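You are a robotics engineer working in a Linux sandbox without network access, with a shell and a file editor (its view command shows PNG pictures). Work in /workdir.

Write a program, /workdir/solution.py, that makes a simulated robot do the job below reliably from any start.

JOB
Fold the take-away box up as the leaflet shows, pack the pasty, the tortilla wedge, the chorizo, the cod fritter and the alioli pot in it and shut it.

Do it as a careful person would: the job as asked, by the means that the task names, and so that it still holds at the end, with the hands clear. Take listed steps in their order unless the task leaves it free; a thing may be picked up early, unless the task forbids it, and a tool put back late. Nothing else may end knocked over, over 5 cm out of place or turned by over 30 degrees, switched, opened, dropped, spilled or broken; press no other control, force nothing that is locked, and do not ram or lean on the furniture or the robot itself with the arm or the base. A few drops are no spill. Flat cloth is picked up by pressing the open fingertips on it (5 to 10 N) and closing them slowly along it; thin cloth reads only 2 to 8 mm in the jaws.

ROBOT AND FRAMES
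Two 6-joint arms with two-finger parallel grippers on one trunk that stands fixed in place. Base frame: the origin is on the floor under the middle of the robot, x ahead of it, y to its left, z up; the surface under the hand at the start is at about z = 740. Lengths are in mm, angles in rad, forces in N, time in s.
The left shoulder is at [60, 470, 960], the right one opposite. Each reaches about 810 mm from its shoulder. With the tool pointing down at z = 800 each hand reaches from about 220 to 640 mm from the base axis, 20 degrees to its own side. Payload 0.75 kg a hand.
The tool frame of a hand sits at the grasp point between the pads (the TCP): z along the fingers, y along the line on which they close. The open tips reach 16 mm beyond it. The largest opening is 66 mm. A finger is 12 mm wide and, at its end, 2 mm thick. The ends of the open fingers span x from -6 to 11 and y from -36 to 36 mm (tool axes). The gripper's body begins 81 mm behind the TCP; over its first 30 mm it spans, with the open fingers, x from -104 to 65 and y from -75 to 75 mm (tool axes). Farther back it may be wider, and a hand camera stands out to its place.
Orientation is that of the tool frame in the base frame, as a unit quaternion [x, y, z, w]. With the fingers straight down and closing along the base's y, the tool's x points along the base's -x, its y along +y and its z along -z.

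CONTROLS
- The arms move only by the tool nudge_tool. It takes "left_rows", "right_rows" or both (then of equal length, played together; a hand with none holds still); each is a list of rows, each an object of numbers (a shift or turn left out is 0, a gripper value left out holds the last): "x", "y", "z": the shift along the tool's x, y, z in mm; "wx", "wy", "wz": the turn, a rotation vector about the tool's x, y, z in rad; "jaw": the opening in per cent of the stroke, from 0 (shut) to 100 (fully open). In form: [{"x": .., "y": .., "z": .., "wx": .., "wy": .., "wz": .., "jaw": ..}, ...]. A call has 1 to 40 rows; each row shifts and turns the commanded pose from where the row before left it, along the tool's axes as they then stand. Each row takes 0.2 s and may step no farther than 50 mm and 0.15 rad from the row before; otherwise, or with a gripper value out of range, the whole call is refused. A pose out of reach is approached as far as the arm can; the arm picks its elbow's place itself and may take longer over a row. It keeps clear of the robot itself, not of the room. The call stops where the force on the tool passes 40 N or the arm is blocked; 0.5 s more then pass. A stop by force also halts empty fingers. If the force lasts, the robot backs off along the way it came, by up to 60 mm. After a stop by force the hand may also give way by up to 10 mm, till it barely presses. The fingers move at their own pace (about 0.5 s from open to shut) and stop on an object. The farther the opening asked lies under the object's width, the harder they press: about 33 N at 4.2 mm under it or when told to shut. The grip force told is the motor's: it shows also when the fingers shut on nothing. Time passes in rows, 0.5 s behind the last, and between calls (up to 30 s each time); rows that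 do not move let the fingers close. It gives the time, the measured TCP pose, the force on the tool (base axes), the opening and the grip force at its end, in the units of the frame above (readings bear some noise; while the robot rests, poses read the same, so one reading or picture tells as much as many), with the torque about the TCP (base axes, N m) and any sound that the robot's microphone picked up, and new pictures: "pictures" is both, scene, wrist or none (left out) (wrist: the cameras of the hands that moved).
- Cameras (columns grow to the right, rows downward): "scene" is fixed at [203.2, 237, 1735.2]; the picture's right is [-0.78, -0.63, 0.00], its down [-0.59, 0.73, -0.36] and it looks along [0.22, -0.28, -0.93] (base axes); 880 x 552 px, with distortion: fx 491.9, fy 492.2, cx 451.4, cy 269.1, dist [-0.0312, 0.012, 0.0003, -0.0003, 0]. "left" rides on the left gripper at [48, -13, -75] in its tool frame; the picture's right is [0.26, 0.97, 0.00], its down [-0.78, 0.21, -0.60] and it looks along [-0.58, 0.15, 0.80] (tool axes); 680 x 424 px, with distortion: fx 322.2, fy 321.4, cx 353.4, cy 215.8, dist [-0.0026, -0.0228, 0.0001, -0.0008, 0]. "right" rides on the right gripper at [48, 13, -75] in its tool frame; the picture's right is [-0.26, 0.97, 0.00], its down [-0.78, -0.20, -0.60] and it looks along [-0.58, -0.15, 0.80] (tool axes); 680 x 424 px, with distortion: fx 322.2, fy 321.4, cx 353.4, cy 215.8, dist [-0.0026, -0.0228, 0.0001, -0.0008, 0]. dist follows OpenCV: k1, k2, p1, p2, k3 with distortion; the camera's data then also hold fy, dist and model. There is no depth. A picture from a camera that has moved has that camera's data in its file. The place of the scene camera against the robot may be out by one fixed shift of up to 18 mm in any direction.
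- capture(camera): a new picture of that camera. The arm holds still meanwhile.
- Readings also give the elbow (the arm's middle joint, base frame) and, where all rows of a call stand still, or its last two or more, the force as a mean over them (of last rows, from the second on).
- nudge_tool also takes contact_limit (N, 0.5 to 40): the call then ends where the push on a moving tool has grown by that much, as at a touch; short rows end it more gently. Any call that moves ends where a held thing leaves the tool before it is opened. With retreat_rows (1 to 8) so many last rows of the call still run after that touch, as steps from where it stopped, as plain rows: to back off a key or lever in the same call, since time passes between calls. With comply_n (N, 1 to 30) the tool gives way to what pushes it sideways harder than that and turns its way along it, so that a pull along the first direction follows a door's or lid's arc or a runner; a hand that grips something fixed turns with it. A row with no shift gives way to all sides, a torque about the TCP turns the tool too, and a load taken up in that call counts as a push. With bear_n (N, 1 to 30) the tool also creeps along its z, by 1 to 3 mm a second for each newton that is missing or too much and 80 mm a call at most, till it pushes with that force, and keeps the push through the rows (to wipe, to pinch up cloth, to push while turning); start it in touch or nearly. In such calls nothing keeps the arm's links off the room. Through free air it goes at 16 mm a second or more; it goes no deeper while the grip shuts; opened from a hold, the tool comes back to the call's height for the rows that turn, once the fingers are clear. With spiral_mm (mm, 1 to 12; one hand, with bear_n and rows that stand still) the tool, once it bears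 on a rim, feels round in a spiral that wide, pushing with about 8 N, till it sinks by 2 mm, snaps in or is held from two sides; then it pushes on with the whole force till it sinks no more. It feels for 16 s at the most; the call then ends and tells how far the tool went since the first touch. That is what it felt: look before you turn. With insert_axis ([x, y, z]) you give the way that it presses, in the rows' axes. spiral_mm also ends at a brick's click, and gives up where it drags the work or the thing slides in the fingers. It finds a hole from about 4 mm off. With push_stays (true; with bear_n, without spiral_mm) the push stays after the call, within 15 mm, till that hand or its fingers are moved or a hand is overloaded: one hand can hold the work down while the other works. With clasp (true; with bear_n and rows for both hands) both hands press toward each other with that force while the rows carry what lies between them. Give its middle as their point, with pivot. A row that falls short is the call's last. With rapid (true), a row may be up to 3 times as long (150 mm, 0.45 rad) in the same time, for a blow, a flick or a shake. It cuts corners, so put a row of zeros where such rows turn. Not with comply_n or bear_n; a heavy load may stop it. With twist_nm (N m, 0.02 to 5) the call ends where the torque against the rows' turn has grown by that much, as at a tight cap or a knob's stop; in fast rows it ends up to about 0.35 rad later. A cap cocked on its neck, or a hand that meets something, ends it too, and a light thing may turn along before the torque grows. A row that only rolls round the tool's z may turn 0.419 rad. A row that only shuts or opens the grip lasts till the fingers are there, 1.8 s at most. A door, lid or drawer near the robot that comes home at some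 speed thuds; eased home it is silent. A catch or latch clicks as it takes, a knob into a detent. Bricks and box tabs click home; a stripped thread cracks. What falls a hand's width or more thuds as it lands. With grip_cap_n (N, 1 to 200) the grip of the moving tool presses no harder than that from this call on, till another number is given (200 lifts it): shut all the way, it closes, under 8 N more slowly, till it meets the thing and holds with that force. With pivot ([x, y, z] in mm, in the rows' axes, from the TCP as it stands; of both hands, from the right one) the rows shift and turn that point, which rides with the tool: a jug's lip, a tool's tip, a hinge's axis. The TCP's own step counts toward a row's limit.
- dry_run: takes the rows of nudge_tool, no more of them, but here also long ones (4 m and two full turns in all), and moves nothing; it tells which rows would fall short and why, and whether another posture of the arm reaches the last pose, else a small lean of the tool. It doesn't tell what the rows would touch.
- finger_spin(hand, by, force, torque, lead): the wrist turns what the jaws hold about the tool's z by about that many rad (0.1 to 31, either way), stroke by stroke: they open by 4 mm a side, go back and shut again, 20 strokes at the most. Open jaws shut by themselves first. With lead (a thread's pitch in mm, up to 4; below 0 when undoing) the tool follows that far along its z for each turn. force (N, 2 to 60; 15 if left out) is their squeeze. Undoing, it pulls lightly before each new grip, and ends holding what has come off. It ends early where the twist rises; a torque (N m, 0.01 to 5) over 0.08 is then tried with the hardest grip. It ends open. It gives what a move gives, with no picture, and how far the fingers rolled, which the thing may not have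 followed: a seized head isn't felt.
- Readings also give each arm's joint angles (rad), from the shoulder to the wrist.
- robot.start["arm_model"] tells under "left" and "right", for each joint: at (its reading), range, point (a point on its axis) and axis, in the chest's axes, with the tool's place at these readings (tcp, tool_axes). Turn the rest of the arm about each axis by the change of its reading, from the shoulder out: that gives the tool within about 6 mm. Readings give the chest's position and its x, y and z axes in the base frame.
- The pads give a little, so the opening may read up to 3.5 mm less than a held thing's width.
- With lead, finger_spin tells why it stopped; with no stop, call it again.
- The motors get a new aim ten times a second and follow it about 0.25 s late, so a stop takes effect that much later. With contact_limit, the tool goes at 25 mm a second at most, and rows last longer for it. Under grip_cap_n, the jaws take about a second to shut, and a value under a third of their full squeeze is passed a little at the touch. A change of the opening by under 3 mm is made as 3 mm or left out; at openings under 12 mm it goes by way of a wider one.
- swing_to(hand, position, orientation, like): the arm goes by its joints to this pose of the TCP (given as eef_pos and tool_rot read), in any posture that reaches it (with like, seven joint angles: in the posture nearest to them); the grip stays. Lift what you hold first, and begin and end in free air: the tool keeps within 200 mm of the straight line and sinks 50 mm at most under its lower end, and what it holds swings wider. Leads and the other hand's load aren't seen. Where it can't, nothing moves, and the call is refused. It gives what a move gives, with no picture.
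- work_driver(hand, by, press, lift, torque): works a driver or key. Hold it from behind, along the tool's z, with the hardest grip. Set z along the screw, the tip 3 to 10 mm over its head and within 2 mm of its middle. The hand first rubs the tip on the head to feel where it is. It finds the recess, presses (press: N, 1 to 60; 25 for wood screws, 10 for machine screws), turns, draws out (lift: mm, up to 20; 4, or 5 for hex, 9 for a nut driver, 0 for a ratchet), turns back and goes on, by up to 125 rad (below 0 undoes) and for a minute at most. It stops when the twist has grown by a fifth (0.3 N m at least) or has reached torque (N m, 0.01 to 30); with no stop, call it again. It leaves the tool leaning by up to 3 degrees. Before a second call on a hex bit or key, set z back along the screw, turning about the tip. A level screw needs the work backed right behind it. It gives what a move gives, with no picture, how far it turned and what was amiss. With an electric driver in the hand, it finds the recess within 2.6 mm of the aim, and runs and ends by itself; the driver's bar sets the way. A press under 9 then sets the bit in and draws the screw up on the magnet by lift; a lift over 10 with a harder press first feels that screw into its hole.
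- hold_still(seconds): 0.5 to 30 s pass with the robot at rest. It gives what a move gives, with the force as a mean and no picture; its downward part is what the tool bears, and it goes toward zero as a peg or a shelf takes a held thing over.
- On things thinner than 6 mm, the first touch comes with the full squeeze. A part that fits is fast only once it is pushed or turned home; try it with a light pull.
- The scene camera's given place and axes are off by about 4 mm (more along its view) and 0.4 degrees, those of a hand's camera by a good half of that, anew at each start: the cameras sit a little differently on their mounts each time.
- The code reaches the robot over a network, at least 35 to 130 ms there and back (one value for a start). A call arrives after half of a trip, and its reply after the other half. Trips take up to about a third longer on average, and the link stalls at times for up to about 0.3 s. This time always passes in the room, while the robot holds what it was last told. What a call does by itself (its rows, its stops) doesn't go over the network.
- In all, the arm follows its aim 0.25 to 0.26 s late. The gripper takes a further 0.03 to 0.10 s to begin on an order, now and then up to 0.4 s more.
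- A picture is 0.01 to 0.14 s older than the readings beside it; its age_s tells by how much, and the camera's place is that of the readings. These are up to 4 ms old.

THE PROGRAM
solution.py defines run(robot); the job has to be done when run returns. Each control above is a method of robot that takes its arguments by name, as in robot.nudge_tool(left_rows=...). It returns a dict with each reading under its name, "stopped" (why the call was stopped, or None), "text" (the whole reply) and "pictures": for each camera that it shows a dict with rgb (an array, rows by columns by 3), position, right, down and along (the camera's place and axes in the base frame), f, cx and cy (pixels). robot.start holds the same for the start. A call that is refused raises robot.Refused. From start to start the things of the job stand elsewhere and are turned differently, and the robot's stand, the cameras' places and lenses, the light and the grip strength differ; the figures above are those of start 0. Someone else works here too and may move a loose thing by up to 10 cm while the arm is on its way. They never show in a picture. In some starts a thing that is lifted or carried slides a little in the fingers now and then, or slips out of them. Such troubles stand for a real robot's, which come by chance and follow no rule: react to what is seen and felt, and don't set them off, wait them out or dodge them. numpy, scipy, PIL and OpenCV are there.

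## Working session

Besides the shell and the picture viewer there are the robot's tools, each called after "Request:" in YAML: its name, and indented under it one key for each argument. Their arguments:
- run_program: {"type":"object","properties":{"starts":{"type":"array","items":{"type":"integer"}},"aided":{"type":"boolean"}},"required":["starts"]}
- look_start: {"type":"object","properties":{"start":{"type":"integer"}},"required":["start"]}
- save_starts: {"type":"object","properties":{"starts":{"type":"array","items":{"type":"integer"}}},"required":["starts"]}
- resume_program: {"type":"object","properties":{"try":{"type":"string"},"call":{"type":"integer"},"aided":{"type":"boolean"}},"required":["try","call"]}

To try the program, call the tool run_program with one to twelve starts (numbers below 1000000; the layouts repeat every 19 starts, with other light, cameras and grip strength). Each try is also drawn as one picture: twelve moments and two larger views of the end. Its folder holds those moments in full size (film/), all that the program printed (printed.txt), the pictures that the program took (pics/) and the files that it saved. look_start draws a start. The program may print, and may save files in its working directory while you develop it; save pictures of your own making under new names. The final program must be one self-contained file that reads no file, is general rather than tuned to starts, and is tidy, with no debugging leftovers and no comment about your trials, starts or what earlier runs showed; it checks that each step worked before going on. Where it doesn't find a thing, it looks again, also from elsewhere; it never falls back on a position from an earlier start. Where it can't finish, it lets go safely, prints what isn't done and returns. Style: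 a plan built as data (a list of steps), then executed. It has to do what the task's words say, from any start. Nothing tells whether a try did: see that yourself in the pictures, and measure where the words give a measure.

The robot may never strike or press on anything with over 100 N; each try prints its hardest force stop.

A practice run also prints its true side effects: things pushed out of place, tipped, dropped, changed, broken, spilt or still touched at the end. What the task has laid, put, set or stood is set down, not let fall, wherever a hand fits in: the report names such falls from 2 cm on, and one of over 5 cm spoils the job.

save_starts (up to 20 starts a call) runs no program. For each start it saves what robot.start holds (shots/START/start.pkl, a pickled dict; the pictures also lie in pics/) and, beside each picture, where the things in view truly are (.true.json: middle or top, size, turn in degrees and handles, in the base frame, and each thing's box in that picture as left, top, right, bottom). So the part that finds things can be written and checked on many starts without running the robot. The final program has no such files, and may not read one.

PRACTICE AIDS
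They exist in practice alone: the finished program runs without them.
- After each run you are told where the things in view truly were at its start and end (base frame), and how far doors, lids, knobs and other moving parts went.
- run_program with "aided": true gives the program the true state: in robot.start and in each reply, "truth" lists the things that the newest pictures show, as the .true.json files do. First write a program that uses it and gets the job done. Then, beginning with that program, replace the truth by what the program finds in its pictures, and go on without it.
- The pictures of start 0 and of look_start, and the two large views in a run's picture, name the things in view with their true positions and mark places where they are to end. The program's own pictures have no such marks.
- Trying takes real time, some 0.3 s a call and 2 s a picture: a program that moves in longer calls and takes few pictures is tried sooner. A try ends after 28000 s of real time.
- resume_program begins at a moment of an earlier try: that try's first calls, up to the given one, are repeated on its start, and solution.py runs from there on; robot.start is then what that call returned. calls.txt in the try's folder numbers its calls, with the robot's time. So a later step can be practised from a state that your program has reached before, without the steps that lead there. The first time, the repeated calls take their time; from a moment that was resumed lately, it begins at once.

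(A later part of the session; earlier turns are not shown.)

```bash
cd /workdir; cat dev/bench.py; cat dev/w11.py; cat dev/w12.py
```

```text
class Bench(Rig):
    """The robot with all that it has found out about the table and the box."""

    def __init__(self, robot):
        super().__init__(robot)
        self.scene = camera_place(robot.start["pictures"]["scene"])
        self.white = {"scene": table_colour(robot.start["pictures"]["scene"])}  # how each camera shows the table
        self.vantage = 330, 90, 90  # distance, bearing and slope from which the left hand looks at the box
        self.box = None
        self.edge = None  # x of the table's near edge
        self.way_down = []  # the poses by which the right hand can set down what it holds
        self.served, self.foods = {}, {}  # where each food was first seen, and where last
        self.grasps = Counter()  # how often each has been taken

    def views(self, arm, pictures="wrist"):
        taken = self.call("nudge_tool", **{arm.side + "_rows": [{}]}, pictures=pictures)["pictures"]
        self.white.setdefault(arm.side, table_colour(taken[arm.side]))  # a hand's first look is at the blank on the table
        places = {arm.side: arm.camera(), "scene": self.scene}
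        return [View(taken[camera], place, self.white[camera]) for camera, place in places.items() if camera in taken]

    def viewpoints(self, arm, target, distance, bearing, slope, room=40):
        """The poses, with room around them, in which the hand's camera looks at the target from this side."""
        lens, view = arm.lens()
        along = -rz(rad(bearing)) @ vec(np.cos(rad(slope)), 0, np.sin(rad(slope)))
        poses = [Pose(target - distance * along, axes(along, rz(rad(roll)) @ EX) @ view.T, lens, OPEN) for roll in range(5, 360, 20)]
        measure = self.clearance(arm, OPEN, self.box)
        return [pose for pose in poses if self.ease(arm, [pose]) > 0.7 and measure([arm.posture(pose)])[0] > room]

    def watch(self, arm, target, distance, bearing, slope):
        """Takes the hand's camera there, or as near as may be, with the picture's length along the table."""
        for more, aside, flatter in itertools.product((0, 40, -40), (0, 45, -45, 90, -90, 180), (0, 12, 24)):
            poses = self.viewpoints(arm, target, distance + more, bearing + aside, slope - flatter)
            if poses:
                pose = max(poses, key=lambda pose: abs((pose.axes @ arm.lens()[1])[1, 0])
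                           - 0.2 * np.abs(arm.posture(pose) - arm.aim).max())
                return self.travel(arm, pose, self.box)
        raise Trouble(f"the {arm.side} hand finds no place to look from")

    def look(self, *changed):
        """Measures the box anew; changed names the creases that may lie anywhere."""
        middle = (2 * self.box.p + self.box.place((0, -246, 0), "lid")) / 3
        for vantage in (self.vantage, (380, 135, 65), (400, 70, 55)):
            self.watch(self.left, middle, *vantage)
            views = self.views(self.left, "both")
            for lost in (False, True):
                spreads = {**dict.fromkeys(self.box.folds, 7 if lost else 2), **dict.fromkeys(changed, 10)}
                box = fit_box(views, search(views, self.box, 140) if lost else self.box, spreads)
                for panel in changed:
                    box = fit_box(views, scan_fold(views, box, panel), spreads)
                borne, belied = np.sum([agreement(view, box) for view in views], 0)
                report(self, box, borne, belied, views)
                if borne > 80 and belied < 0.12 * borne:
                    self.box = box
                    return box
        raise Trouble("the box can't be made out")

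    def overview(self):
        return View(self.robot.capture(camera="scene")["pictures"]["scene"], self.scene, self.white["scene"])

    def approach(self, arm, pose):
        """Takes the hand to a pose beside the box, and makes sure that the box has stayed meanwhile."""
        self.travel(arm, pose, self.box)
        self.check_stayed([self.overview()])

    def check_stayed(self, views):
        borne, belied = np.sum([agreement(view, self.box) for view in views], 0); note(f'  approach {borne}/{belied}')
        if belied > 12 + 0.3 * borne:
            raise Trouble("the box has been moved")

    def press(self, arm, pose, force):
        """Sets the fingertips down from above on the card at this pose, and presses."""
        self.approach(arm, pose.raised(72))
        self.line(arm, [pose.raised(8)], step=15)
        self.line(arm, [pose, pose._replace(push=-force * EZ)], step=3)

    def lift_off(self, arm):
        here = Pose(*arm.pose(arm.aim), np.zeros(3))
        self.line(arm, [here.raised(height) for height in (0, 8, 85)], step=15)


def table_edge(view):
    """The x at which the bright table begins."""
    xs = np.arange(130.0, 380, 2)
    points = np.stack(np.meshgrid(xs, np.arange(-200.0, 550, 10), [TABLE]), -1)[:, :, 0]
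    profile = np.percentile(sample(view.light, view.project(points)), 75, axis=0)
    return xs[2 + np.argmax(profile[4:] - profile[:-4])]


def find_blank(bench):
    """Finds the flat blank in the scene picture, with the arms drawn aside if they hide too much of it."""
    for arm in bench.arms.values():
        bench.anchor(arm)
    for arm in (None, bench.left, bench.right):
        if arm:
            come_round(bench)
            park(bench, arm)
        view = bench.overview()
        box = fit_box([view], search([view], Box(vec(470, 250, TABLE), np.eye(3)), 220), {})
        borne, belied = agreement(fit_camera(view, box, 12, 0.007)[0], box)
        if borne > 110 and belied < 0.1 * borne:
            bench.box, bench.edge = box, table_edge(view)
            bench.far = max(bench.far, box.p[0] + 175)
            return
    raise Trouble("the blank is not to be seen")


def come_round(bench):
    """Brings the right hand in if it is out beside the table: high and close to the shoulder, past whatever stands there."""
    arm = bench.right
    p, R = arm.pose()
    bearing = bearing_of(p - arm.shoulder)
    if bearing < 0:
        bench.line(arm, [Pose(arm.shoulder + rz(rad(angle)) @ vec(270, 0, 90), rz(rad(angle - bearing)) @ R, np.zeros(3))
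                         for angle in np.linspace(bearing, 25, 7)])


def park(bench, arm):
    bench.travel(arm, Pose(vec(380, np.sign(arm.shoulder[1]) * 420, 960), hand(90), gap=OPEN), bench.box)


def gauge(bench, side, stretch, count):
    """Learns how the arm truly stands against its readings, from pictures of the flat blank in many postures."""
    arm, first = bench.arms[side], side == "left"
    if not first:
        bench.look()
    blank = bench.box
    poses = [pose for y, x in zip(np.linspace(*stretch, 4), (-50, 50, -50, 50))
             for distance, bearing, slope in [(270, 0, 90)] + [(210, b, s) for b in range(0, 360, 45) for s in (70, 48)]
             for pose in bench.viewpoints(arm, blank.place((x, y, 0)), distance, bearing, slope, room=60)]
    postures = np.array([arm.posture(pose) for pose in poses]) * (2, 1, 1, 1, 2, 0.7)
    chosen = [int(np.argmax([pose.point[2] for pose in poses]))]
    while len(chosen) < count:
        apart = np.linalg.norm(postures[:, None] - postures[chosen], axis=2).min(1)
        chosen.append(int(np.argmax(apart - 0.4 * np.linalg.norm(postures - postures.mean(0), axis=1))))
    sights, misfit = [], np.inf
    for index in chosen[:1] + sorted(chosen[1:], key=lambda k: postures[k, 5]):
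        bench.travel(arm, poses[index], bench.box)
        view, edges = fit_camera(bench.views(arm)[0], bench.box, 12, 0.04)
        borne, belied = agreement(view, bench.box)
        note(f'{borne}/{belied}', end=' ')
        if borne > 40 and belied < 0.1 * borne:
            sights.append((arm.q, view, edges))
            arm.errors, bench.box, misfit = fit_arm(arm, sights, blank, 1 if first else 0.01)
    note('\n   misfit %.2f' % misfit, np.round(arm.errors[:6] * 1000), arm.errors[6:12])
    if len(sights) < 0.7 * count or misfit > 3:
        bench.box = blank
        bench.look()
        raise Trouble("the pictures don't agree")
    if first:
        park(bench, arm)
        bench.scene = fit_camera(bench.overview(), bench.box, 12, 0.007)[0].place
        bench.edge += bench.box.p[0] - blank.p[0]
import sys
exec(open('w2.py').read().split("if __name__=='__main__':\n  for")[0])
def old_cost(view, box):
    mask = silhouette(view, box); wrong = np.where(mask > 0, view.kind < -0.5, view.kind > 0.5).astype(np.uint8)
    return cv2.erode(wrong, np.ones((3, 3), np.uint8)).sum() * (np.linalg.norm(box.p - view.place[0]) / view.focal[0]) ** 2
R=['131_start526']+[f'130_start{s}' for s in range(512,524)]+[f'131_start{s}' for s in (524,525,527,528,529,530)]+['119_start507']
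for run in R[int(sys.argv[1])::2]:
    view=calibration(run); pre=before(run,view)
    for n in finals(run)[:2 if '526' in run else 1]:
        views=[view(n),view(n.replace('left','scene'))]
        b0=pre.folded({'back':89,'lid':92,'flap':87}); changed=('back','lid','flap')
        spreads={**dict.fromkeys(b0.folds,2),**dict.fromkeys(changed,10)}; box=fit_box(views,b0,spreads); g=[]
        for panel in changed:
            sh=[box]+[box.folded({panel:a}) for a in range(0,110,8)]
            o=[sum(old_cost(v,s) for v in views) for s in sh]; w=[sum(mismatch(v,s,box) for v in views) for s in sh]
            g.append('%s gain %d->%d'%(panel,o[0]-min(o),w[0]-min(w)))
            box=fit_box(views,scan_fold(views,box,panel),spreads)
        print(run[4:],n[:3],*g,'| %.0f/%.0f/%.0f'%tuple(box.folds[k] for k in changed),'gape %.0f'%(box.place((0,-342,0),'lid')[2]-box.place((0,150,0),'front')[2]),flush=True)
import sys
exec(open('cal.py').read().split("if __name__")[0])
def look(views,b0,changed):
    for lost in (False, True):
        spreads = {**dict.fromkeys(b0.folds, 7 if lost else 2), **dict.fromkeys(changed, 10)}
        box = fit_box(views, search(views, b0, 140) if lost else b0, spreads)
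        for panel in changed: box = fit_box(views, scan_fold(views, box, panel), spreads)
        a,b = np.sum([agreement(view, box) for view in views], 0)
        if a > 80 and b < 0.12 * a: break
    return box,f'{"L" if lost else ""}{a}/{b}'
for run in sorted(os.path.basename(r) for r in glob.glob('/workdir/runs/118_start*'))[int(sys.argv[1])::2]:
  out=[]
  for tag in ('ajar','shut'):
    if not os.path.exists(f'/workdir/runs/{run}/{tag}.pkl'): continue
    keep,white,b0=pickle.load(open(f'/workdir/runs/{run}/{tag}.pkl','rb')); v,n,places,ang,_=keep[-1]
    n=min(names(run,'left'),key=lambda m:abs(int(m.split('_')[0])-n)) if tag=='ajar' and 0 else None
    L=names(run,'left'); last=int(names(run,'right')[-1].split('_')[0]); L=[m for m in L if int(m.split('_')[0])>last]
    name=L[4] if tag=='ajar' else None
    if tag=='shut':
        k=5+next(i for i in range(1,len(L)-5) if int(L[5+i].split('_')[0])-int(L[4+i].split('_')[0])>15); name=L[k+4] if k+4<len(L) else None
    if name is None: continue
    views=[View(pic(run,name.replace('left',c)),p,white[c]) for c,p in zip(('left','scene'),places)]
    if np.linalg.norm(np.array(pic(run,name)['position'])-places[0][0])>40: out.append(tag+' ?'); continue
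    box,s=look(views,Box(*b0).folded({'back':89,'lid':92,'flap':87}),('back','lid','flap'))
    out.append('%s true %.0f/%.0f seen %.0f/%.0f/%.0f gape %.0f %s'%(tag,ang['back'],ang['lid'],*(box.folds[k] for k in('back','lid','flap')),box.place((0,-342,0),'lid')[2]-box.place((0,150,0),'front')[2],s))
  print(run[9:],*out,sep=' | ',flush=True)
```

```bash
cd /workdir; cat dev/w2.py; cat dev/cal.py; grep -n "def scan_fold" -B32 -A22 dev/see.py; grep -n "def fit_box" -A45 dev/see.py; grep -n "def put_back" -A25 dev/pack.py; cat runs/142_start773/printed.txt; cat final.py
```

```text
import sys
exec(open('cal.py').read().split("if __name__")[0])
num=lambda n:int(n.split('_')[0])
OPENF={'near side':89,'far side':89,'far back ear':88,'near back ear':88,'far front ear':90,'near front ear':90,'front':89.5,'rim':81,'liner':98,'back':14,'lid':21,'near wing':91,'far wing':91,'flap':77}
def before(run,view):
    f=f'/tmp/pre_{run}.pkl'
    if not os.path.exists(f):
        last=num(names(run,'right')[-1]); n=[n for n in names(run,'left') if num(n)<last][-1]; vs=[view(n),view(n.replace('left','scene'))]
        box=Box(vec(376,25,TABLE),rz(np.pi),OPENF); box=fit_box(vs,search(vs,box,40),{k:(7 if k in('back','lid','flap') else 2) for k in OPENF}); box=fit_box(vs,box,dict.fromkeys(OPENF,2))
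        pickle.dump((box.p,box.R,box.folds),open(f,'wb'))
    return Box(*pickle.load(open(f,'rb')))
def finals(run):
    last=num(names(run,'right')[-1]); return [n for n in names(run,'left') if num(n)>last]
if __name__=='__main__':
  for run in RUNS[int(sys.argv[1])::2]:
    if run=='115_start417': continue
    view=calibration(run); pre=before(run,view); n=finals(run)[0]; views=[view(n),view(n.replace('left','scene'))]
    b0=pre.folded({'back':89,'lid':92,'flap':87}); changed=('back','lid','flap')
    spreads={**dict.fromkeys(b0.folds,2),**dict.fromkeys(changed,10)}; box=fit_box(views,b0,spreads); out=['%.0f/%.0f/%.0f'%tuple(box.folds[k] for k in changed)]
    for panel in changed:
        s=scan_fold(views,box,panel); box=fit_box(views,s,spreads); out.append('%s%.0f/%.0f/%.0f'%('*' if s is not box and s.folds[panel]%8==0 else '',*(box.folds[k] for k in changed)))
    print(run[4:],n[:3],pre.p[:2],box.p[:2]-pre.p[:2],*out,np.sum([agreement(v,box) for v in views],0),'z %.0f'%(box.place((0,-342,0),'lid')[2]-TABLE),flush=True)
"""Replays the calibration of an unaided try from its pictures (cached)."""
exec(open('/workdir/dev/rp.py').read().replace("open('/workdir/solution.py').read().split(\"\\nimport pickle, os, time\")[0]","''.join(open(f'/workdir/dev/{n}.py').read() for n in 'arm ctl box see bench fold lid pack close plan'.split())"))
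def short(n): return n
def calibration(run):
    start=int(run.split('start')[1]); f=f'/tmp/cal_{run}.pkl'
    arms={s:arm_of(start,s) for s in ('left','right')}
    if not os.path.exists(f):
        sc=names(run,'scene'); white={'scene':table_colour(pic(run,sc[0]))}; place=camera_place(pic(run,sc[0]))
        L=names(run,'left')[1:13]; num=lambda n:int(n.split('_')[0])
        p=pic(run,[n for n in sc if num(n)<num(L[0])][-1]); v=View(p,place,white['scene'])
        box=fit_box([v],search([v],Box(vec(470,250,TABLE),np.eye(3)),220),{})
        for side,ns in (('left',L),('right',names(run,'right')[1:11])):
            arm=arms[side]; blank=box; sights=[]
            for n in ns:
                p=pic(run,n); white.setdefault(side,table_colour(p)); put(arm,p)
                view,edges=fit_camera(View(p,arm.camera(),white[side]),box,12,0.04); a,b=agreement(view,box)
                if a>40 and b<.1*a:
                    sights.append((arm.q,view,edges)); arm.errors,box,mis=fit_arm(arm,sights,blank,1 if side=='left' else .01)
            if side=='left':
                p=pic(run,[n for n in sc if num(n)>num(L[-1])][0]); place=fit_camera(View(p,place,white['scene']),box,12,0.007)[0].place
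        pickle.dump(({s:a.errors for s,a in arms.items()},white,place),open(f,'wb'))
    errors,white,place=pickle.load(open(f,'rb'))
    for s in arms: arms[s].errors=errors[s]
    def view(n):
        cam=n.split('_')[1]; p=pic(run,n)
        if cam=='scene': return View(p,place,white[cam])
        put(arms[cam],p); return View(p,arms[cam].camera(),white[cam])
    return view
RUNS=sorted(os.path.basename(r) for k in ('100','114','115') for r in glob.glob(f'/workdir/runs/{k}_start*'))
if __name__=='__main__' and len(__import__('sys').argv)>1 and __import__('sys').argv[1] in '01':
    for r in RUNS[int(__import__('sys').argv[1])::2]: calibration(r)
231-
232-
233-ARM_SPREAD = vec(0.02, 0.01, 0.01, 0.04, 0.04, 0.04, 6, 6, 6, 2.5, 2.5, 2.5, 0.004, 0.004, 0.004)
234-
235-
236-def fit_arm(arm, sights, box, unsure):
237-    """The arm's errors and the blank's place that explain the sights (readings, view, edges), and what they leave over."""
238-    fingers = finger_misfit(arm, [view for _, view, _ in sights])
239-
240-    def blank(x):
241-        return Box(box.p + vec(x[-3], x[-2], 0), rz(rad(x[-1])) @ box.R)
242-
243-    def outlines(x):
244-        return np.concatenate([edges.misfit(view.moved(arm.camera(q, x)), blank(x)) for q, view, edges in sights])
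245-
246-    x, spread = np.r_[arm.errors, 0, 0, 0], np.r_[ARM_SPREAD, vec(15, 15, 1) * unsure]
247-    for scale in (20, 4, 1.5):
248-        x = settle(lambda x: np.r_[outlines(x), fingers(x) * 2 * scale], x, spread, scale)
249-    return x[:-3], blank(x), np.percentile(np.abs(outlines(x)), 75)
250-
251-
252-def mismatch(view, box, before):
253-    """The area, in square millimetres, in which the picture shows card for table or table for card.
254-
255-    Dark ground may hide card, so it counts only a little, and only where the box wasn't before."""
256-    mask = silhouette(view, box)
257-    wrong = np.where(mask > 0, view.kind < -0.5, view.kind > 0.5).astype(np.uint8)
258-    unseen = (mask > silhouette(view, before)) & (view.kind == 0)
259-    scale = np.linalg.norm(box.p - view.place[0]) / view.focal[0]
260-    return (cv2.erode(wrong, np.ones((3, 3), np.uint8)).sum() + 0.25 * unseen.sum()) * scale ** 2
261-
262-
263:def scan_fold(views, box, panel):
264-    """The box with this crease at the angle that the views bear out best, or as it is if they bear that out as well."""
265-
266-    def cost(shape):
267-        return sum(mismatch(view, shape, box) for view in views)
268-
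269-    best = min((box.folded({panel: angle}) for angle in range(0, 110, 8)), key=cost)
270-    note('scan', short(panel), best.folds[panel], round(cost(box) - cost(best)), end=';')
271-    return best if cost(best) < cost(box) - 200 else box
178:def fit_box(views, box, spreads):
179-    """The box as the views show it; spreads tells by how many degrees each crease may be out."""
180-
181-    def state(x):
182-        folds = {name: box.folds.get(name, 0) + change for name, change in zip(spreads, x[3:])}
183-        return Box(box.p + vec(x[0], x[1], 0), rz(rad(x[2])) @ box.R, folds), views
184-
185-    return state(align(state, vec(12, 12, 4, *spreads.values()), (30, 18, 10, 5, 3))[0])[0]
186-
187-
188-def fit_camera(view, box, shift, swing):
189-    """The view with its camera put where the flat blank shows it to be, and the edges that show it."""
190-    p, R = view.place
191-
192-    def state(x):
193-        return box, [view.moved((p + x[:3], turn(x[3:]) @ R))]
194-
195-    reaches = [reach for reach in (50, 35, 20, 10, 5, 3) if reach <= swing * 1000 + 14]
196-    x, (edges,) = align(state, np.repeat((shift, swing), 3), reaches)
197-    return state(x)[1][0], edges
198-
199-
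200-def finger_rims():
201-    """Points on the edges of the open fingers that a hand's camera sees, with the edges' ways and the fingers' middles."""
202-    points, ways, middles = [], [], []
203-    for side in (-1, 1):
204-        y = fingertip(1, OPEN)[1]
205-        for start, way, count in (((-0.6, y, 16), (-0.354, 0.096, -1), 16), ((-0.6, y, 16), (0.53, 0, 0), 8),
206-                                  ((8.9, y + 2.9, 16), (0.21, 0.4, -1), 16)):
207-            points += [(vec(*start) + 2 * k * vec(*way)) * (1, side, 1) for k in range(1, count + 1)]
208-            ways += [vec(*way) * (1, side, 1)] * count
209-            middles += [vec(3.5, side * y, 0)] * count
210-    return np.array(points), np.array(ways), np.array(middles)
211-
212-
213-def finger_misfit(arm, views):
214-    """A function that tells, for errors of the arm, how far the fingers would show from where they do."""
215-    points, ways, middles = finger_rims()
216-    light = np.mean([view.colour.mean(2) for view in views], 0)
217-
218-    def misfit(errors):
219-        return ((views[0].moved(arm.lens(errors)).project(points) - found) * normals).sum(1)[good]
220-
221-    errors = np.zeros(len(ARM_SPREAD))
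222-    for reach in (16, 8, 3):
223-        view = views[0].moved(arm.lens(errors))
Trying to roll the front wall over the ears: the liner is wedged in the jaws.
Trying to shut the box: the flap stands at 40 degrees.
Trying to shut the box: the right hand can't reach [383. -14. 928.].
Trying to shut the box: the right hand can't reach [383. -14. 928.].
Trying to shut the box: the right hand can't reach [383. -14. 928.].
Trying to shut the box: the right hand can't reach [383. -15. 928.].
Trying to shut the box: the right hand can't reach [383. -15. 928.].
Gave up, as the right hand can't reach [383. -15. 928.]. Not done: shut the box.
"""Builds the final solution.py: the dev sources without any logging."""
import ast,builtins,re,sys
src=''.join(open(f'/workdir/dev/{n}.py').read() for n in 'arm ctl box see bench fold lid pack close plan'.split())
lines=src.split('\n'); cuts=[]
for node in ast.walk(ast.parse(src)):
    if isinstance(node,ast.Expr) and isinstance(node.value,ast.Call) and getattr(node.value.func,'id','') in('say','note','report','tell'):
        assert node.lineno==node.end_lineno; cuts.append((node.lineno-1,node.col_offset,node.end_col_offset))
for i,a,b in sorted(cuts,reverse=True):
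    l=lines[i]; head=l[:a]
    lines[i]=(head[:-2]+l[b:]) if head.endswith('; ') else None if not head.strip() and not l[b:] else 1/0
out='\n'.join(l for l in lines if l is not None)
tree=ast.parse(out); names=[n for n in ast.walk(tree) if isinstance(n,ast.Name)]
defined={n.id for n in names if not isinstance(n.ctx,ast.Load)}|{n.name for n in ast.walk(tree) if isinstance(n,(ast.FunctionDef,ast.ClassDef,ast.ExceptHandler))}|{a.arg for a in ast.walk(tree) if isinstance(a,ast.arg)}|{(a.asname or a.name) for a in ast.walk(tree) if isinstance(a,ast.alias)}
used={n.id for n in names if isinstance(n.ctx,ast.Load)}|{n.attr for n in ast.walk(tree) if isinstance(n,ast.Attribute) and isinstance(n.ctx,ast.Load)}
print('undefined',{n.id for n in names}-defined-set(dir(builtins)),'unused',{d for d in defined-used if d and not d.startswith('_')})
print('attributes never read',{n.attr for n in ast.walk(tree) if isinstance(n,ast.Attribute)}-used,'| lines',out.count('\n'),'longest',max(map(len,out.split('\n'))),'semicolons',[l for l in out.split('\n') if '; ' in l and '"""' not in l][:3])
open(sys.argv[1] if len(sys.argv)>1 else '/workdir/solution.py','w').write(out)
```

```bash
cd /workdir; cat b.sh lg.sh; ls dev; cat dev/dev*.py | head -150; grep -n "def put_back" -A22 dev/*.py | cut -d- -f3- | head -30
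```

```text
#!/bin/bash
# ./b.sh [RUN STEP] ; UNTIL=step
cd /workdir/dev; cat arm.py ctl.py box.py see.py bench.py fold.py lid.py pack.py close.py plan.py dbg.py > ../solution.py
echo "RESUME=('$1','$2'); UNTIL='$UNTIL'" >> ../solution.py
if [ -n "$1" ]; then python3 -c "
import pickle; m=pickle.load(open('/workdir/runs/$1/marks.pkl','rb')); k=[n for n in m if '$2' in n][0]; print(k,'call',pickle.loads(m[k])['n'])"; fi
#!/bin/bash
# lg.sh RUN FROM [LINES] [WIDTH]
sed -n "/== .*$2/,\$p" runs/$1/log.txt | grep -v "^blob\|^pot score" | sed "s/box \[/[/; s/y-36[0-9]/y0/; s/np.float64//g" | python3 dev/flt.py "$5" | head -${3:-20} | cut -c1-${4:-170}
arm.py
bench.py
box.py
cal.py
cal1.pkl
cal1.py
cal2.py
cal3.py
close.py
ctl.py
dbg.py
e1.py
e10.py
e11.py
e12.py
e2.py
e20.py
e21.py
e22.py
e23.py
e24.py
e25.py
e26.py
e27.py
e3.py
e4.py
e5.py
e6.py
e7.py
e8.py
e9.py
e_cal.py
e_servo.py
e_shape.py
errs.pkl
f1.py
f2.py
f3.py
f4.py
fake.py
flt.py
fold.py
fold_old.py
fs.py
g1.py
g2.py
g3.py
g4.py
jw.py
kin.py
lg.py
lid.py
mont.py
moves.py
mv2.py
old
pack.py
pk.py
plan.py
raw.py
ro.py
ro2.py
rp.py
s1.py
s2.py
s3.py
s4.py
s5.py
s6.py
see.py
servo.py
servo2.py
shp.py
srch.py
t1.py
tips.py
v1.py
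v10.py
v11.py
v12.py
v2.py
v3.py
v4.py
v5.py
v6.py
v7.py
v8.py
v9.py
w1.py
w10.py
w11.py
w12.py
w13.py
w2.py
w3.py
w4.py
w5.py
w6.py
w7.py
w8.py
w9.py
x1.py
x2.py
x3.py
x4.py
dev/lid.py:71:def put_back(bench):
    """Takes the open box to its place for packing again, if it has been moved from there."""
    if is_astray(bench) and bench.box.folds["back"] < 35:
        box, goal = bench.box, lid_place(bench, 376)
        park(bench, bench.right)
        take_by_side(bench, [box.lying(*place) for place in np.linspace((*box.p[:2], box.yaw % 360), (*goal.p[:2], 180), 8)])
        bench.look()


def slanted(panel, edge, bearing, inner):
    """A grip that comes over this point of a panel's edge."""
    return Grip(panel, tuple(vec(*edge) + 23 * (rz(rad(bearing)) @ EX)[:2]), bearing, inner)


def fold_on_lid(bench, choices):
    """Folds a wing or the flap by the grip and to the angle, of those given, that suit the left arm best."""
    arm = bench.left
    pin(bench, bench.right)
    box = bench.look()

    def merit(choice):
        grip, top = choice
        poses = [grip.pose(box, back=45)] + [grip.pose(box.folded({grip.panel: a})) for a in steps(0, top, by=10)]
```

```bash
cd /workdir; ls runs | grep -E "^(118|13[4-9]|14)" | tr '\n' ' '; ls runs/118_start427; ls shots | tr '\n' ' '; cat dev/ctl.py | sed -n 1,260p
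```

```text
118_start415 118_start417 118_start421 118_start422 118_start424 118_start425 118_start426 118_start427 118_start428 118_start429 134_start534 134_start535 134_start536 134_start537 134_start538 134_start539 134_start540 134_start541 134_start542 134_start543 134_start544 134_start545 140_start545 141_start545 142_start545 142_start617 142_start754 142_start773 ajar.pkl
calls.txt
film
film.png
log.pkl
log.txt
looks.pkl
marks.pkl
pics
printed.txt
shut.pkl
solution.py
0 1 10 101 104 106 107 108 109 11 12 13 14 15 16 17 18 2 200 201 202 203 204 205 206 207 208 209 210 211 212 213 214 215 216 217 218 219 220 221 222 223 224 225 226 227 228 229 230 231 232 233 234 235 236 237 238 239 3 300 301 302 303 304 305 306 307 308 309 310 311 4 400 401 402 403 404 405 406 407 408 409 410 411 412 413 414 415 416 417 418 419 420 421 422 423 5 506 507 512 513 514 515 516 517 518 519 520 521 522 523 524 525 526 527 528 529 530 545 6 602 603 604 605 606 607 608 609 610 611 612 613 614 615 616 617 618 619 620 621 622 623 624 625 626 627 628 629 630 631 632 633 634 635 636 637 638 639 640 641 642 643 644 645 646 647 648 649 650 651 652 653 654 655 656 657 658 659 660 661 670 678 679 689 697 698 7 708 716 717 727 735 736 754 755 773 774 792 793 8 811 812 9 

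STAND = vec(-400, -900, 0), vec(170, 900, 833)
FOOD_TOP = TABLE + 37


class Rig:
    """The robot: moves its arms and takes its pictures."""

    def __init__(self, robot):
        self.robot = robot
        self.arms = {side: Arm(side, robot.start) for side in ("left", "right")}
        self.left, self.right = self.arms.values()
        self.reply, self.clicks = robot.start, 0
        self.far = 590.0  # the table is known to be free up to this x, and the leaflet behind it leans back
        self.tray = -80.0  # the food stands to the right of this y
        self.bumps = []  # the balls that a hand filled where it met something

    def call(self, name, **arguments):
        try:
            self.reply = getattr(self.robot, name)(**arguments)
        except self.robot.Refused as refusal:
            raise Trouble(f"the robot refuses: {refusal}") from None
        self.clicks += str(self.reply.get("heard")).count("click")
        for arm in self.arms.values():
            arm.read(self.reply)
        return self.reply

    def anchor(self, arm):
        """Gives the arm an absolute command where it stands, so that the rows have a known origin."""
        q = arm.q - sum(arm.lag(arm.q)) / 2
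        p, R = arm.forward(q)
        like = np.insert(q * arm.signs, 2, 0.0)
        self.call("swing_to", hand=arm.side, position=p.tolist(), like=like.tolist(),
                  orientation=Rotation.from_matrix(R).as_quat().tolist())
        arm.take_command(q)

    def play(self, paths, loose=False, **options):
        """Runs each arm along its path of (joint readings, point that pushes, push, opening).

        With loose, it is no mishap that the card slips from between the fingers.
        """
        first, last = 0, len(next(iter(paths.values())))
        while first < last:
            rows, marks = {arm: [] for arm in paths}, []
            while first < last and len(marks) < 37:
                commands = {arm: arm.plan(*path[first][:3]) for arm, path in paths.items()}
                sizes = [np.linalg.norm(arm.step(command), axis=1) / (47, 0.14) for arm, command in commands.items()]
                count = int(np.max(sizes)) + 1
                for arm, command in commands.items():
                    rows[arm] += [arm.row(q, paths[arm][first][3]) for q in np.linspace(arm.command, command, count + 1)[1:]]
                marks += [first] * count
                first += 1
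            reply = self.call("nudge_tool", **{arm.side + "_rows": rows[arm] for arm in paths}, **options)
            stop = reply["stopped"] or next((reply[key] for key in reply if "out of reach" in key), None)
            if not stop:
                continue
            idle = {arm: [(arm.aim, arm.pushed_at, arm.push, None)] * 2 for arm in self.arms.values() if arm not in paths}
            for arm in self.arms.values():  # a stop drops the commands of both arms
                self.anchor(arm)
            if idle:
                self.play(idle, loose=True)
            if not (loose and "left the tool" in stop):
                raise Trouble(stop)
            row = re.search(r"row (\d+)", stop)
            first = marks[min(int(row[1]), len(marks)) - 1 if row else 0]

    def together(self, moves, step=20.0, **options):
        """Moves each tool straight through its poses, in step with the other."""
        paths = {arm: [] for arm in moves}
        now = {arm: (*arm.pose(arm.aim), arm.push) for arm in moves}
        for poses in zip(*moves.values()):
            count = 1
            for (p, R, before), (target, Q, local, _, push) in zip(now.values(), poses):
                count = max(count, np.linalg.norm(target - p - R @ local) / step, np.linalg.norm(push - before) / 7,
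                            np.linalg.norm(turn_vector(R.T @ Q)) * max(150 / step, 9))
            count = int(np.ceil(count))
            for arm, (target, Q, local, gap, push) in zip(moves, poses):
                p, R, before = now[arm]
                start, swing = p + R @ local, turn_vector(R.T @ Q)
                for t in np.arange(1, count + 1) / count:
                    S, point, force = R @ turn(swing * t), start + (target - start) * t, before + (push - before) * t
                    q = arm.reach(point - S @ local, S)
                    paths[arm].append((q, point, force, gap))
                now[arm] = target - Q @ local, Q, push
        self.play(paths, **options)

    def line(self, arm, poses, **options):
        self.together({arm: poses}, **options)

    def clearance(self, arm, gap, box, fingers=True):
        """A function that tells, for a list of postures, how far the arm keeps from all that is known to be there."""
        other = self.right if arm is self.left else self.left
        middles, radii = map(np.concatenate, zip(other.balls(other.q, other.gap), *self.bumps))
        card = box.distances() if box else None

        def measure(postures):
            points, sizes = map(np.concatenate, zip(*(arm.balls(q, gap) for q in postures)))
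            behind = np.maximum(self.far - points[:, 0] + 0.36 * (points[:, 2] - TABLE), self.tray - points[:, 1])
            rooms = [points[:, 2] - TABLE, behind * 0.94,
                     block_distance(points, *STAND), block_distance(points, vec(200, -450, 0), vec(700, self.tray, FOOD_TOP)),
                     (np.linalg.norm(points[:, None] - middles, axis=2) - radii).min(1),
                     block_distance(points, arm.shoulder - 130 * EZ, arm.shoulder + 30 * EZ) - 100]
            room = np.min(rooms + ([card(points)] if card else []), 0) - sizes
            return room.reshape(len(postures), -1)[:, 0 if fingers else 8:].min(1)

        return measure

    def ease(self, arm, poses):
        """How far these poses keep from the arm's limits and from obstacles: 1 is ample, and under 0 won't do."""
        path = [arm.posture(pose) for pose in poses]
        if any(q is None for q in path):
            return -np.inf
        q = np.array(path)
        limits = np.minimum(q - JOINT_RANGE[:, 0], JOINT_RANGE[:, 1] - q).min()
        return min(limits / 0.2, (q[:, 2].min() - 0.35) / 0.2, (q[:, 4].min() - 0.15) / 0.3,
                   (0.8 - np.abs(np.diff(q, axis=0)).max(initial=0)) / 0.3, self.clearance(arm, 30, None, False)(q).min() / 20)

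    def travel(self, arm, pose, box):
        """Goes through free air, joint by joint evenly, and by way of other postures where something is in the way."""
        start, goal = arm.aim, arm.reach(pose.point - pose.axes @ pose.local, pose.axes)
        measure = self.clearance(arm, max(arm.gap, pose.gap or 0), box)
        ends = measure([start, goal])

        def postures(vias):
            corners, path = [start, *vias, goal], []
            for a, b in zip(corners, corners[1:]):
                count = int(np.ceil(max(np.abs(b - a)[:3].sum() / 0.07, np.abs(b - a)[3:].sum() / 0.1, 1)))
                path += list(np.linspace(a, b, count + 1)[1:])
            return path

        def shortfall(path):
            rows = np.arange(1, len(path) + 1)
            wanted = np.minimum(np.minimum(ends[0] - 2 + 2 * rows, ends[1] - 2 + 2 * (len(path) - rows)), 35)
            return (wanted - measure(path)).max()

        def drawn(q):
            p, R = arm.pose(q)
            ways = [arm.solve(p + up * EZ - back * R[:, 2], R) for up, back in ((50, 0), (110, 0), (0, 60), (170, 0))]
            return [way for way in ways if way is not None] + [q - lift * vec(0, 1, 0, 0, 0, 0) for lift in (0.2, 0.4)]

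        firsts, lasts = drawn(start), drawn(goal)
        routes = [[]] + [[q] for q in firsts + lasts] + [[a, b] for a in firsts for b in lasts]
        routes += [[a, (a + b) / 2 - vec(0, lift, 0, 0, 0, 0), b] for a in firsts for b in lasts for lift in (0.25, 0.5)]
        best, least = None, np.inf
        for path in sorted(map(postures, routes), key=len):
            short = shortfall(path) if np.min(path, 0)[1] > -1.2 else np.inf
            if short < least:
                best, least = path, short
            if least <= 0:
                break
        if least > 25:
            raise Trouble(f"the {arm.side} hand finds no free way")
        try:
            self.play({arm: [(q, None, np.zeros(3), pose.gap) for q in best]})
        except Trouble as trouble:
            if re.search("blocked|force", str(trouble)):  # the arm goes back the way it came, and shuns that place from now on
                self.bumps.append([values[:-5] for values in arm.balls(arm.q, arm.gap)])  # without the forearm
                passed = best[:np.abs(best - arm.q).sum(1).argmin()]
                self.play({arm: [(q, None, np.zeros(3), None) for q in (*passed[::-1], start)]})
            raise
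        note(f'  [short {arm.shortfall():.0f}]' if arm.shortfall() > 6 else '', end='')
        if arm.shortfall() > 12:  # an overloaded arm drops its command even where no call is stopped
            self.anchor(arm)
            self.play({arm: [(goal, None, np.zeros(3), pose.gap)] * 2})
```

```bash
cd /workdir; cat dev/dbg.py; sed -n '/RESUME=/,$p' runs/118_start427/solution.py | head -70; grep -n "def pin" -A22 dev/lid.py; grep -n "^def hand" -A8 dev/*.py | head -14; grep -n "def fingertip" -A8 dev/arm.py;  cd dev; (python3 w12.py 0 & python3 w12.py 1; wait)
```

```text
import pickle, os, time, traceback
np.set_printoptions(precision=1,suppress=True,linewidth=200)
LONG={'right side':'near side','left side':'far side','right front ear':'near front ear','left front ear':'far front ear','right back ear':'near back ear','left back ear':'far back ear','front wall':'front','wall top':'rim','inner wall':'liner','back wall':'back','lid':'lid','right lid wing':'near wing','left lid wing':'far wing','lid flap':'flap'}
def short(n): return n if ' ' not in n else ''.join(w[0] for w in n.split())
G={}; LOG=[]
def note(*a,end='\n'): LOG.append(' '.join(map(str,a))+end)
class Spy:
    """Logs each call; keeps the latest truth."""
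    def __init__(s,robot):
        s.r=robot; s.start=robot.start; s.Refused=robot.Refused; s.log=[]; s.ang={}; s.n=0; s.box=None; s.things={}; s.see(robot.start)
    def see(s,r):
        s.fresh={}
        for t in r.get('truth',[]):
            s.things[t['name']]=t
            if t['name']=='take-away box': s.box=t
            if 'now' in t and t['name'][14:] in LONG: s.ang[LONG[t['name'][14:]]]=s.fresh[LONG[t['name'][14:]]]=t['now']
        if r.get('heard'): note('   HEARD',r['heard'])
        if r.get('stopped'): note('   STOP #%d'%s.n,r['stopped'][:110])
    def __getattr__(s,name):
        def f(**k):
            r=getattr(s.r,name)(**k); s.n+=1; s.see(r); s.t=r.get('t',0); s.log.append((name,k,{a:b for a,b in r.items() if a!='pictures'})); return r
        return f
    def state(s): return (f"#{s.n} box {[int(x) for x in s.box['centre']]} y{s.box['yaw']-180:.0f} t{s.box['tilt']:.0f} " if s.box else f'#{s.n} ')+' '.join(f"{short(k)}={v:.0f}" for k,v in s.fresh.items() if abs(v)>1.9)
def say(tag,arm=None):
    spy,b=G['spy'],G['bench']; arm=arm or b.left
    note(' ',tag,spy.state(),'| gap',arm.gap,'F',np.round(b.reply[arm.side+"_wrist_force"]).astype(int),'gf %.0f'%b.reply[arm.side+'_gripper_force'],'err',np.round(arm.pose()[0]-arm.pose(arm.aim)[0]).astype(int))
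def report(bench,box,borne,belied,views):
    spy=G['spy']; t=spy.box; G.setdefault('looks',[]).append((spy.n,bench.box.p,bench.box.R,bench.box.folds,box.p,box.R,box.folds,[v.place for v in views],dict(spy.fresh),t))
    note(f'  look #{spy.n} {borne}/{belied}',box.p[:2],'%.1f'%box.yaw,('d %s %.1f'%(box.p[:2]-t['centre'][:2],np.degrees(wrap(rad(box.yaw-t['yaw']+180))))) if t else '',' '.join(f'{short(k)}={v:.0f}'+(f'({spy.fresh[k]:.0f})' if k in spy.fresh else '') for k,v in box.folds.items()))
def tell(name,spot):
    t=G['spy'].things.get(name); note('  food',name,spot.point[:2],'%.0f'%spot.bearing,('d %s %.0f z %.0f'%(spot.point[:2]-t['centre'][:2],(spot.bearing-t['yaw']+90)%180-90,t['centre'][2])) if t else '')
def snapshot(bench):
    return pickle.dumps(dict(n=G['spy'].n,arms={k:a.__dict__ for k,a in bench.arms.items()},box=bench.box and (bench.box.p,bench.box.R,bench.box.folds),rest=[tuple(p) for p in bench.way_down],foods={k:tuple(v) for k,v in bench.foods.items()},other={k:v for k,v in bench.__dict__.items() if k not in('robot','arms','left','right','reply','box','way_down','foods')}))
def restore(bench,blob):
    d=pickle.loads(blob); G['spy'].n=d['n']; bench.__dict__.update(d['other'])
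    for k,a in d['arms'].items(): bench.arms[k].__dict__.update(a)
    bench.box=d['box'] and Box(*d['box']); bench.way_down=[Pose(*p) for p in d['rest']] if isinstance(d['rest'],list) else []; bench.foods={k:Spot(*v) for k,v in d['foods'].items()}
def run(robot):
    spy=G['spy']=Spy(robot); first=0; marks={}; t0=time.time(); done=[]
    if RESUME[0]:
        spy.start=pickle.load(open('/workdir/shots/0/start.pkl','rb')); bench=G['bench']=Bench(spy)
        marks=pickle.load(open(f'/workdir/runs/{RESUME[0]}/marks.pkl','rb')); first=[s.name for s in PLAN].index([n for n in marks if RESUME[1] in n][0]); restore(bench,marks[PLAN[first].name])
        marks={k:v for k,v in marks.items() if pickle.loads(v)['n']<=spy.n}
    else: bench=G['bench']=Bench(spy)
    try:
        for step in PLAN[first:]:
            marks[step.name]=snapshot(bench); note(f'== {step.name} #{spy.n} t={getattr(spy,"t",0) if "t" in spy.__dict__ else 0:.0f} real={time.time()-t0:.0f}'); k=len(LOG)
            trouble=attempt(bench,step); again=sum('TROUBLE' in l for l in LOG[k:])
            if again: print(step.name,'|',*[l[8:70].strip()+';' for l in LOG[k:] if l.startswith('TROUBLE')])
            if trouble: back_off(bench,False); print('GAVE UP'); break
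            if UNTIL and UNTIL in step.name: break
        else: print('ALL DONE')
    except SystemExit: pass
    except Exception: print(traceback.format_exc()[-700:])
    finally:
        print('real %.0f s'%(time.time()-t0))
        open('log.txt','w').write(''.join(LOG)); pickle.dump(spy.log,open('log.pkl','wb')); pickle.dump(marks,open('marks.pkl','wb')); pickle.dump(G.get('looks'),open('looks.pkl','wb'))
RESUME=('',''); UNTIL=''
def stage(bench):
    """With the left hand astride the rear, the right one bends the flap in behind the front wall and presses the lid home."""
    put_back(bench)
    left, right, box = bench.left, bench.right, bench.box

    def astride_flap(lid, flap, off=0, wide=0, down=0, back=0):
        shape = box.folded({"back": 90, "lid": lid, "flap": flap})
        top, face = shape.place((0, -302.5, 0), "lid"), shape.place((0, -369.5, -wide), "flap")
        gap = min(np.linalg.norm(face - top) + 0.8, OPEN)
        R = axes(np.cross(face - top, box.R[:, 0]), top - face)
        return Pose(top - off * R[:, 2], R, fingertip(1, gap), gap, -down * EZ - back * box.R[:, 1])

    def on_lid(lid, lean, gap, down, back):
        top = box.folded({"back": 90, "lid": lid}).place((0, -302.5, 0), "lid")
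        return Pose(top, box.R @ hand(-90, lean, -90), fingertip(1, gap), gap, -down * EZ - back * box.R[:, 1])

    def follow(make, keys, per, rear):
        for k in range(len(keys) - 1):
            poses = sweep(make, keys[k:k + 2], per)
            backing = [astride_rear(box, *values) for values in np.linspace(*rear[k:k + 2], len(poses) + 1)[1:]]
            bench.together({right: poses, left: backing}, loose=True); say(str(keys[k + 1]), right)
            if right.shortfall() > 13:
                raise Trouble("the flap has caught on the front wall")

    swing_lid(bench)
    bend = np.clip(box.folds["flap"], 45, 76)
    tuck = [(62, bend, 42, 10, 0, 0), (65, bend, 0, 10, 0, 0), (69, 76, 0, 4, 1, 0), (71, 110, 0, 0, 2, 5),
            (78, 110, 0, 0, 2, 5), (81.5, 106, 0, 0, 2, 5)]
    # The hand rolls round its upper fingertip and opens little by little, so that the lid can't spring up meanwhile.
    press = [(81.5, 30, 44, 2, 5), (82, 17, 44, 3, 2), (85, 4, OPEN, 4, 0), (90, 4, OPEN, 4, 0), (90, 4, OPEN, 15, 0)]
    bench.travel(right, astride_flap(*tuck[0]), box.folded({"back": 90, "lid": 62}))
    follow(astride_flap, tuck[:5], (2, 5, 10, 5, 2, 2), [(AJAR, 0)] * 3 + [(60, 5), (65, 5)]); bench.line(right,[astride_flap(76,88,0,6)]*2,loose=True)
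    for arm in (left, right):
        here = Pose(*arm.pose(arm.aim), np.zeros(3))
        bench.line(arm, [here.drawn_back(length) for length in (0, 10, 90)], step=15); say('off', arm)
    bench.box = box.folded({"back": 89, "lid": 70, "flap": 87})
    park(bench, right)

def tour(bench,tag):
    mid=(2*bench.box.p+bench.box.place((0,-246,0),'lid'))/3; keep=[]
    for v in ((400,100,68),(360,135,45),(360,135,35),(360,180,45),(360,160,45)):
        bench.watch(bench.left,mid,*v); views=bench.views(bench.left,'both')
        keep.append((v,G['spy'].n,[w.place for w in views],dict(G['spy'].ang),G['spy'].things.get('take-away box inside top')))
    b=bench.box; pickle.dump((keep,bench.white,(b.p,b.R,b.folds)),open(tag+'.pkl','wb'))
    print(tag,*['%.0f'%G['spy'].ang[k] for k in ('back','lid','flap')])
def both(bench):
    if 'staged' not in G:
        G['staged']=1; stage(bench); tour(bench,'ajar'); bench.look('back','lid','flap')
    shut(bench); tour(bench,'shut')
PLAN[-1]=PLAN[-1]._replace(do=both)
5:def pin(bench, arm):
6-    """Holds the floor down with both fingertips, leaning away from the lid, unless the hand does so already."""
7-    if not arm.push.any():
8-        poses = [Pose(bench.box.place((0, -30, CARD)), R, vec(-0.6 if R[2, 0] > 0 else 8.9, 0, 16), OPEN)
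9-                 for R in (bench.box.R @ hand(closing, 28, -90) for closing in (0, 180))]
10-        bench.press(arm, max(poses, key=lambda pose: bench.ease(arm, [pose])), 24)
11-
12-
13-def raise_back(bench):
14-    """With the floor pinned, the right hand works the back wall up by way of the lid, and then lets go of that."""
15-    right = bench.right
16-    box, flap = bring(bench, 395, 140)
17-
18-    def at(wall, lid, bend):
19-        return flap(box.folded({"back": wall, "lid": lid, "flap": bend}))
20-
21-    pin(bench, bench.left); say('pinned')
22-    now = [box.folds.get(panel, 0) for panel in ("back", "lid", "flap")]
23-    bench.line(right, sweep(at, [now, (25, 36, 0), (58, 25, -9)], 3.5)); say('top', right)
24-    bench.call("hold_still", seconds=3)
25-    bench.line(right, sweep(at, [(58, 25, -9), (28, 28, 0)], 3.5)); say('down', right)
26-    last = at(28, 28, 0)._replace(gap=OPEN)
27-    bench.line(right, [last] * 3 + [last.drawn_back(45)], loose=True); say('free', right)
dev/arm.py:81:def hand(closing, lean=0.0, toward=0.0):
dev/arm.py-82-    """Tool axes, in degrees: pointing down and closing along one bearing, then pointed toward another."""
dev/arm.py-83-    upright = axes(-EZ, rz(rad(closing)) @ EX)
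dev/arm.py-84-    return turn(-(rz(rad(toward)) @ EY) * rad(lean)) @ upright
dev/arm.py-85-
dev/arm.py-86-
dev/arm.py-87-def camera_place(picture):
dev/arm.py-88-    """The place and axes (right, down, along) that are given with a picture."""
dev/arm.py-89-    u, _, v = np.linalg.svd(np.transpose([picture["right"], picture["down"], picture["along"]]))
--
dev/arm.py:107:def hand_balls(gap):
dev/arm.py-108-    """Balls that enclose the hand, in the tool frame: middle and radius."""
dev/arm.py-109-    fingers = [(x, side * (gap / 2 + y), z, r) for side in (-1, 1)
dev/arm.py-110-               for x, y, z, r in ((4, 2, 11, 6), (4, 5, -4, 11), (2, 9, -26, 17), (0, 12, -55, 23))]
102:def fingertip(finger, gap):
103-    """Middle of a fingertip's inner edge in the tool frame; finger is -1, 1, or 0 for the point between."""
104-    return vec(4.2, finger * max(gap / 2 - 0.4, 0), 16)
105-
106-
107-def hand_balls(gap):
108-    """Balls that enclose the hand, in the tool frame: middle and radius."""
109-    fingers = [(x, side * (gap / 2 + y), z, r) for side in (-1, 1)
110-               for x, y, z, r in ((4, 2, 11, 6), (4, 5, -4, 11), (2, 9, -26, 17), (0, 12, -55, 23))]
417 | ajar true 50/43 seen 45/49/117 gape 178 332/12 | shut true 87/93 seen 85/94/87 gape 5 280/0
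415 | ajar true 51/45 seen 48/48/77 gape 179 L356/4 | shut true 87/92 seen 92/92/87 gape -13 358/5
421 | ajar true 50/44 seen 53/42/74 gape 182 235/4 | shut true 87/92 seen 87/93/87 gape 0 293/33
422 | ajar true 51/45 seen 39/57/119 gape 174 339/16 | shut true 88/94 seen 84/94/87 gape 7 L337/60
424 | ajar true 52/45 seen 51/45/73 gape 180 240/5 | shut true 87/92 seen 88/91/87 gape 4 279/28
425 | ajar true 52/45 seen 48/49/74 gape 178 L333/5 | shut true 87/93 seen 85/93/87 gape 6 327/1
426 | ajar true 51/45 seen 51/45/74 gape 180 314/7 | shut true 87/93 seen 89/90/87 gape 4 351/2
427 | ajar true 51/46 seen 27/70/91 gape 165 L234/57 | shut true 88/94 seen 85/95/87 gape 2 252/14
428 | ajar true 51/46 seen 48/49/70 gape 178 L336/4 | shut true 87/93 seen 88/91/87 gape 7 335/2
429 | ajar true 51/44 seen 49/45/76 gape 180 309/8 | shut true 87/93 seen 90/90/87 gape 4 348/2
```

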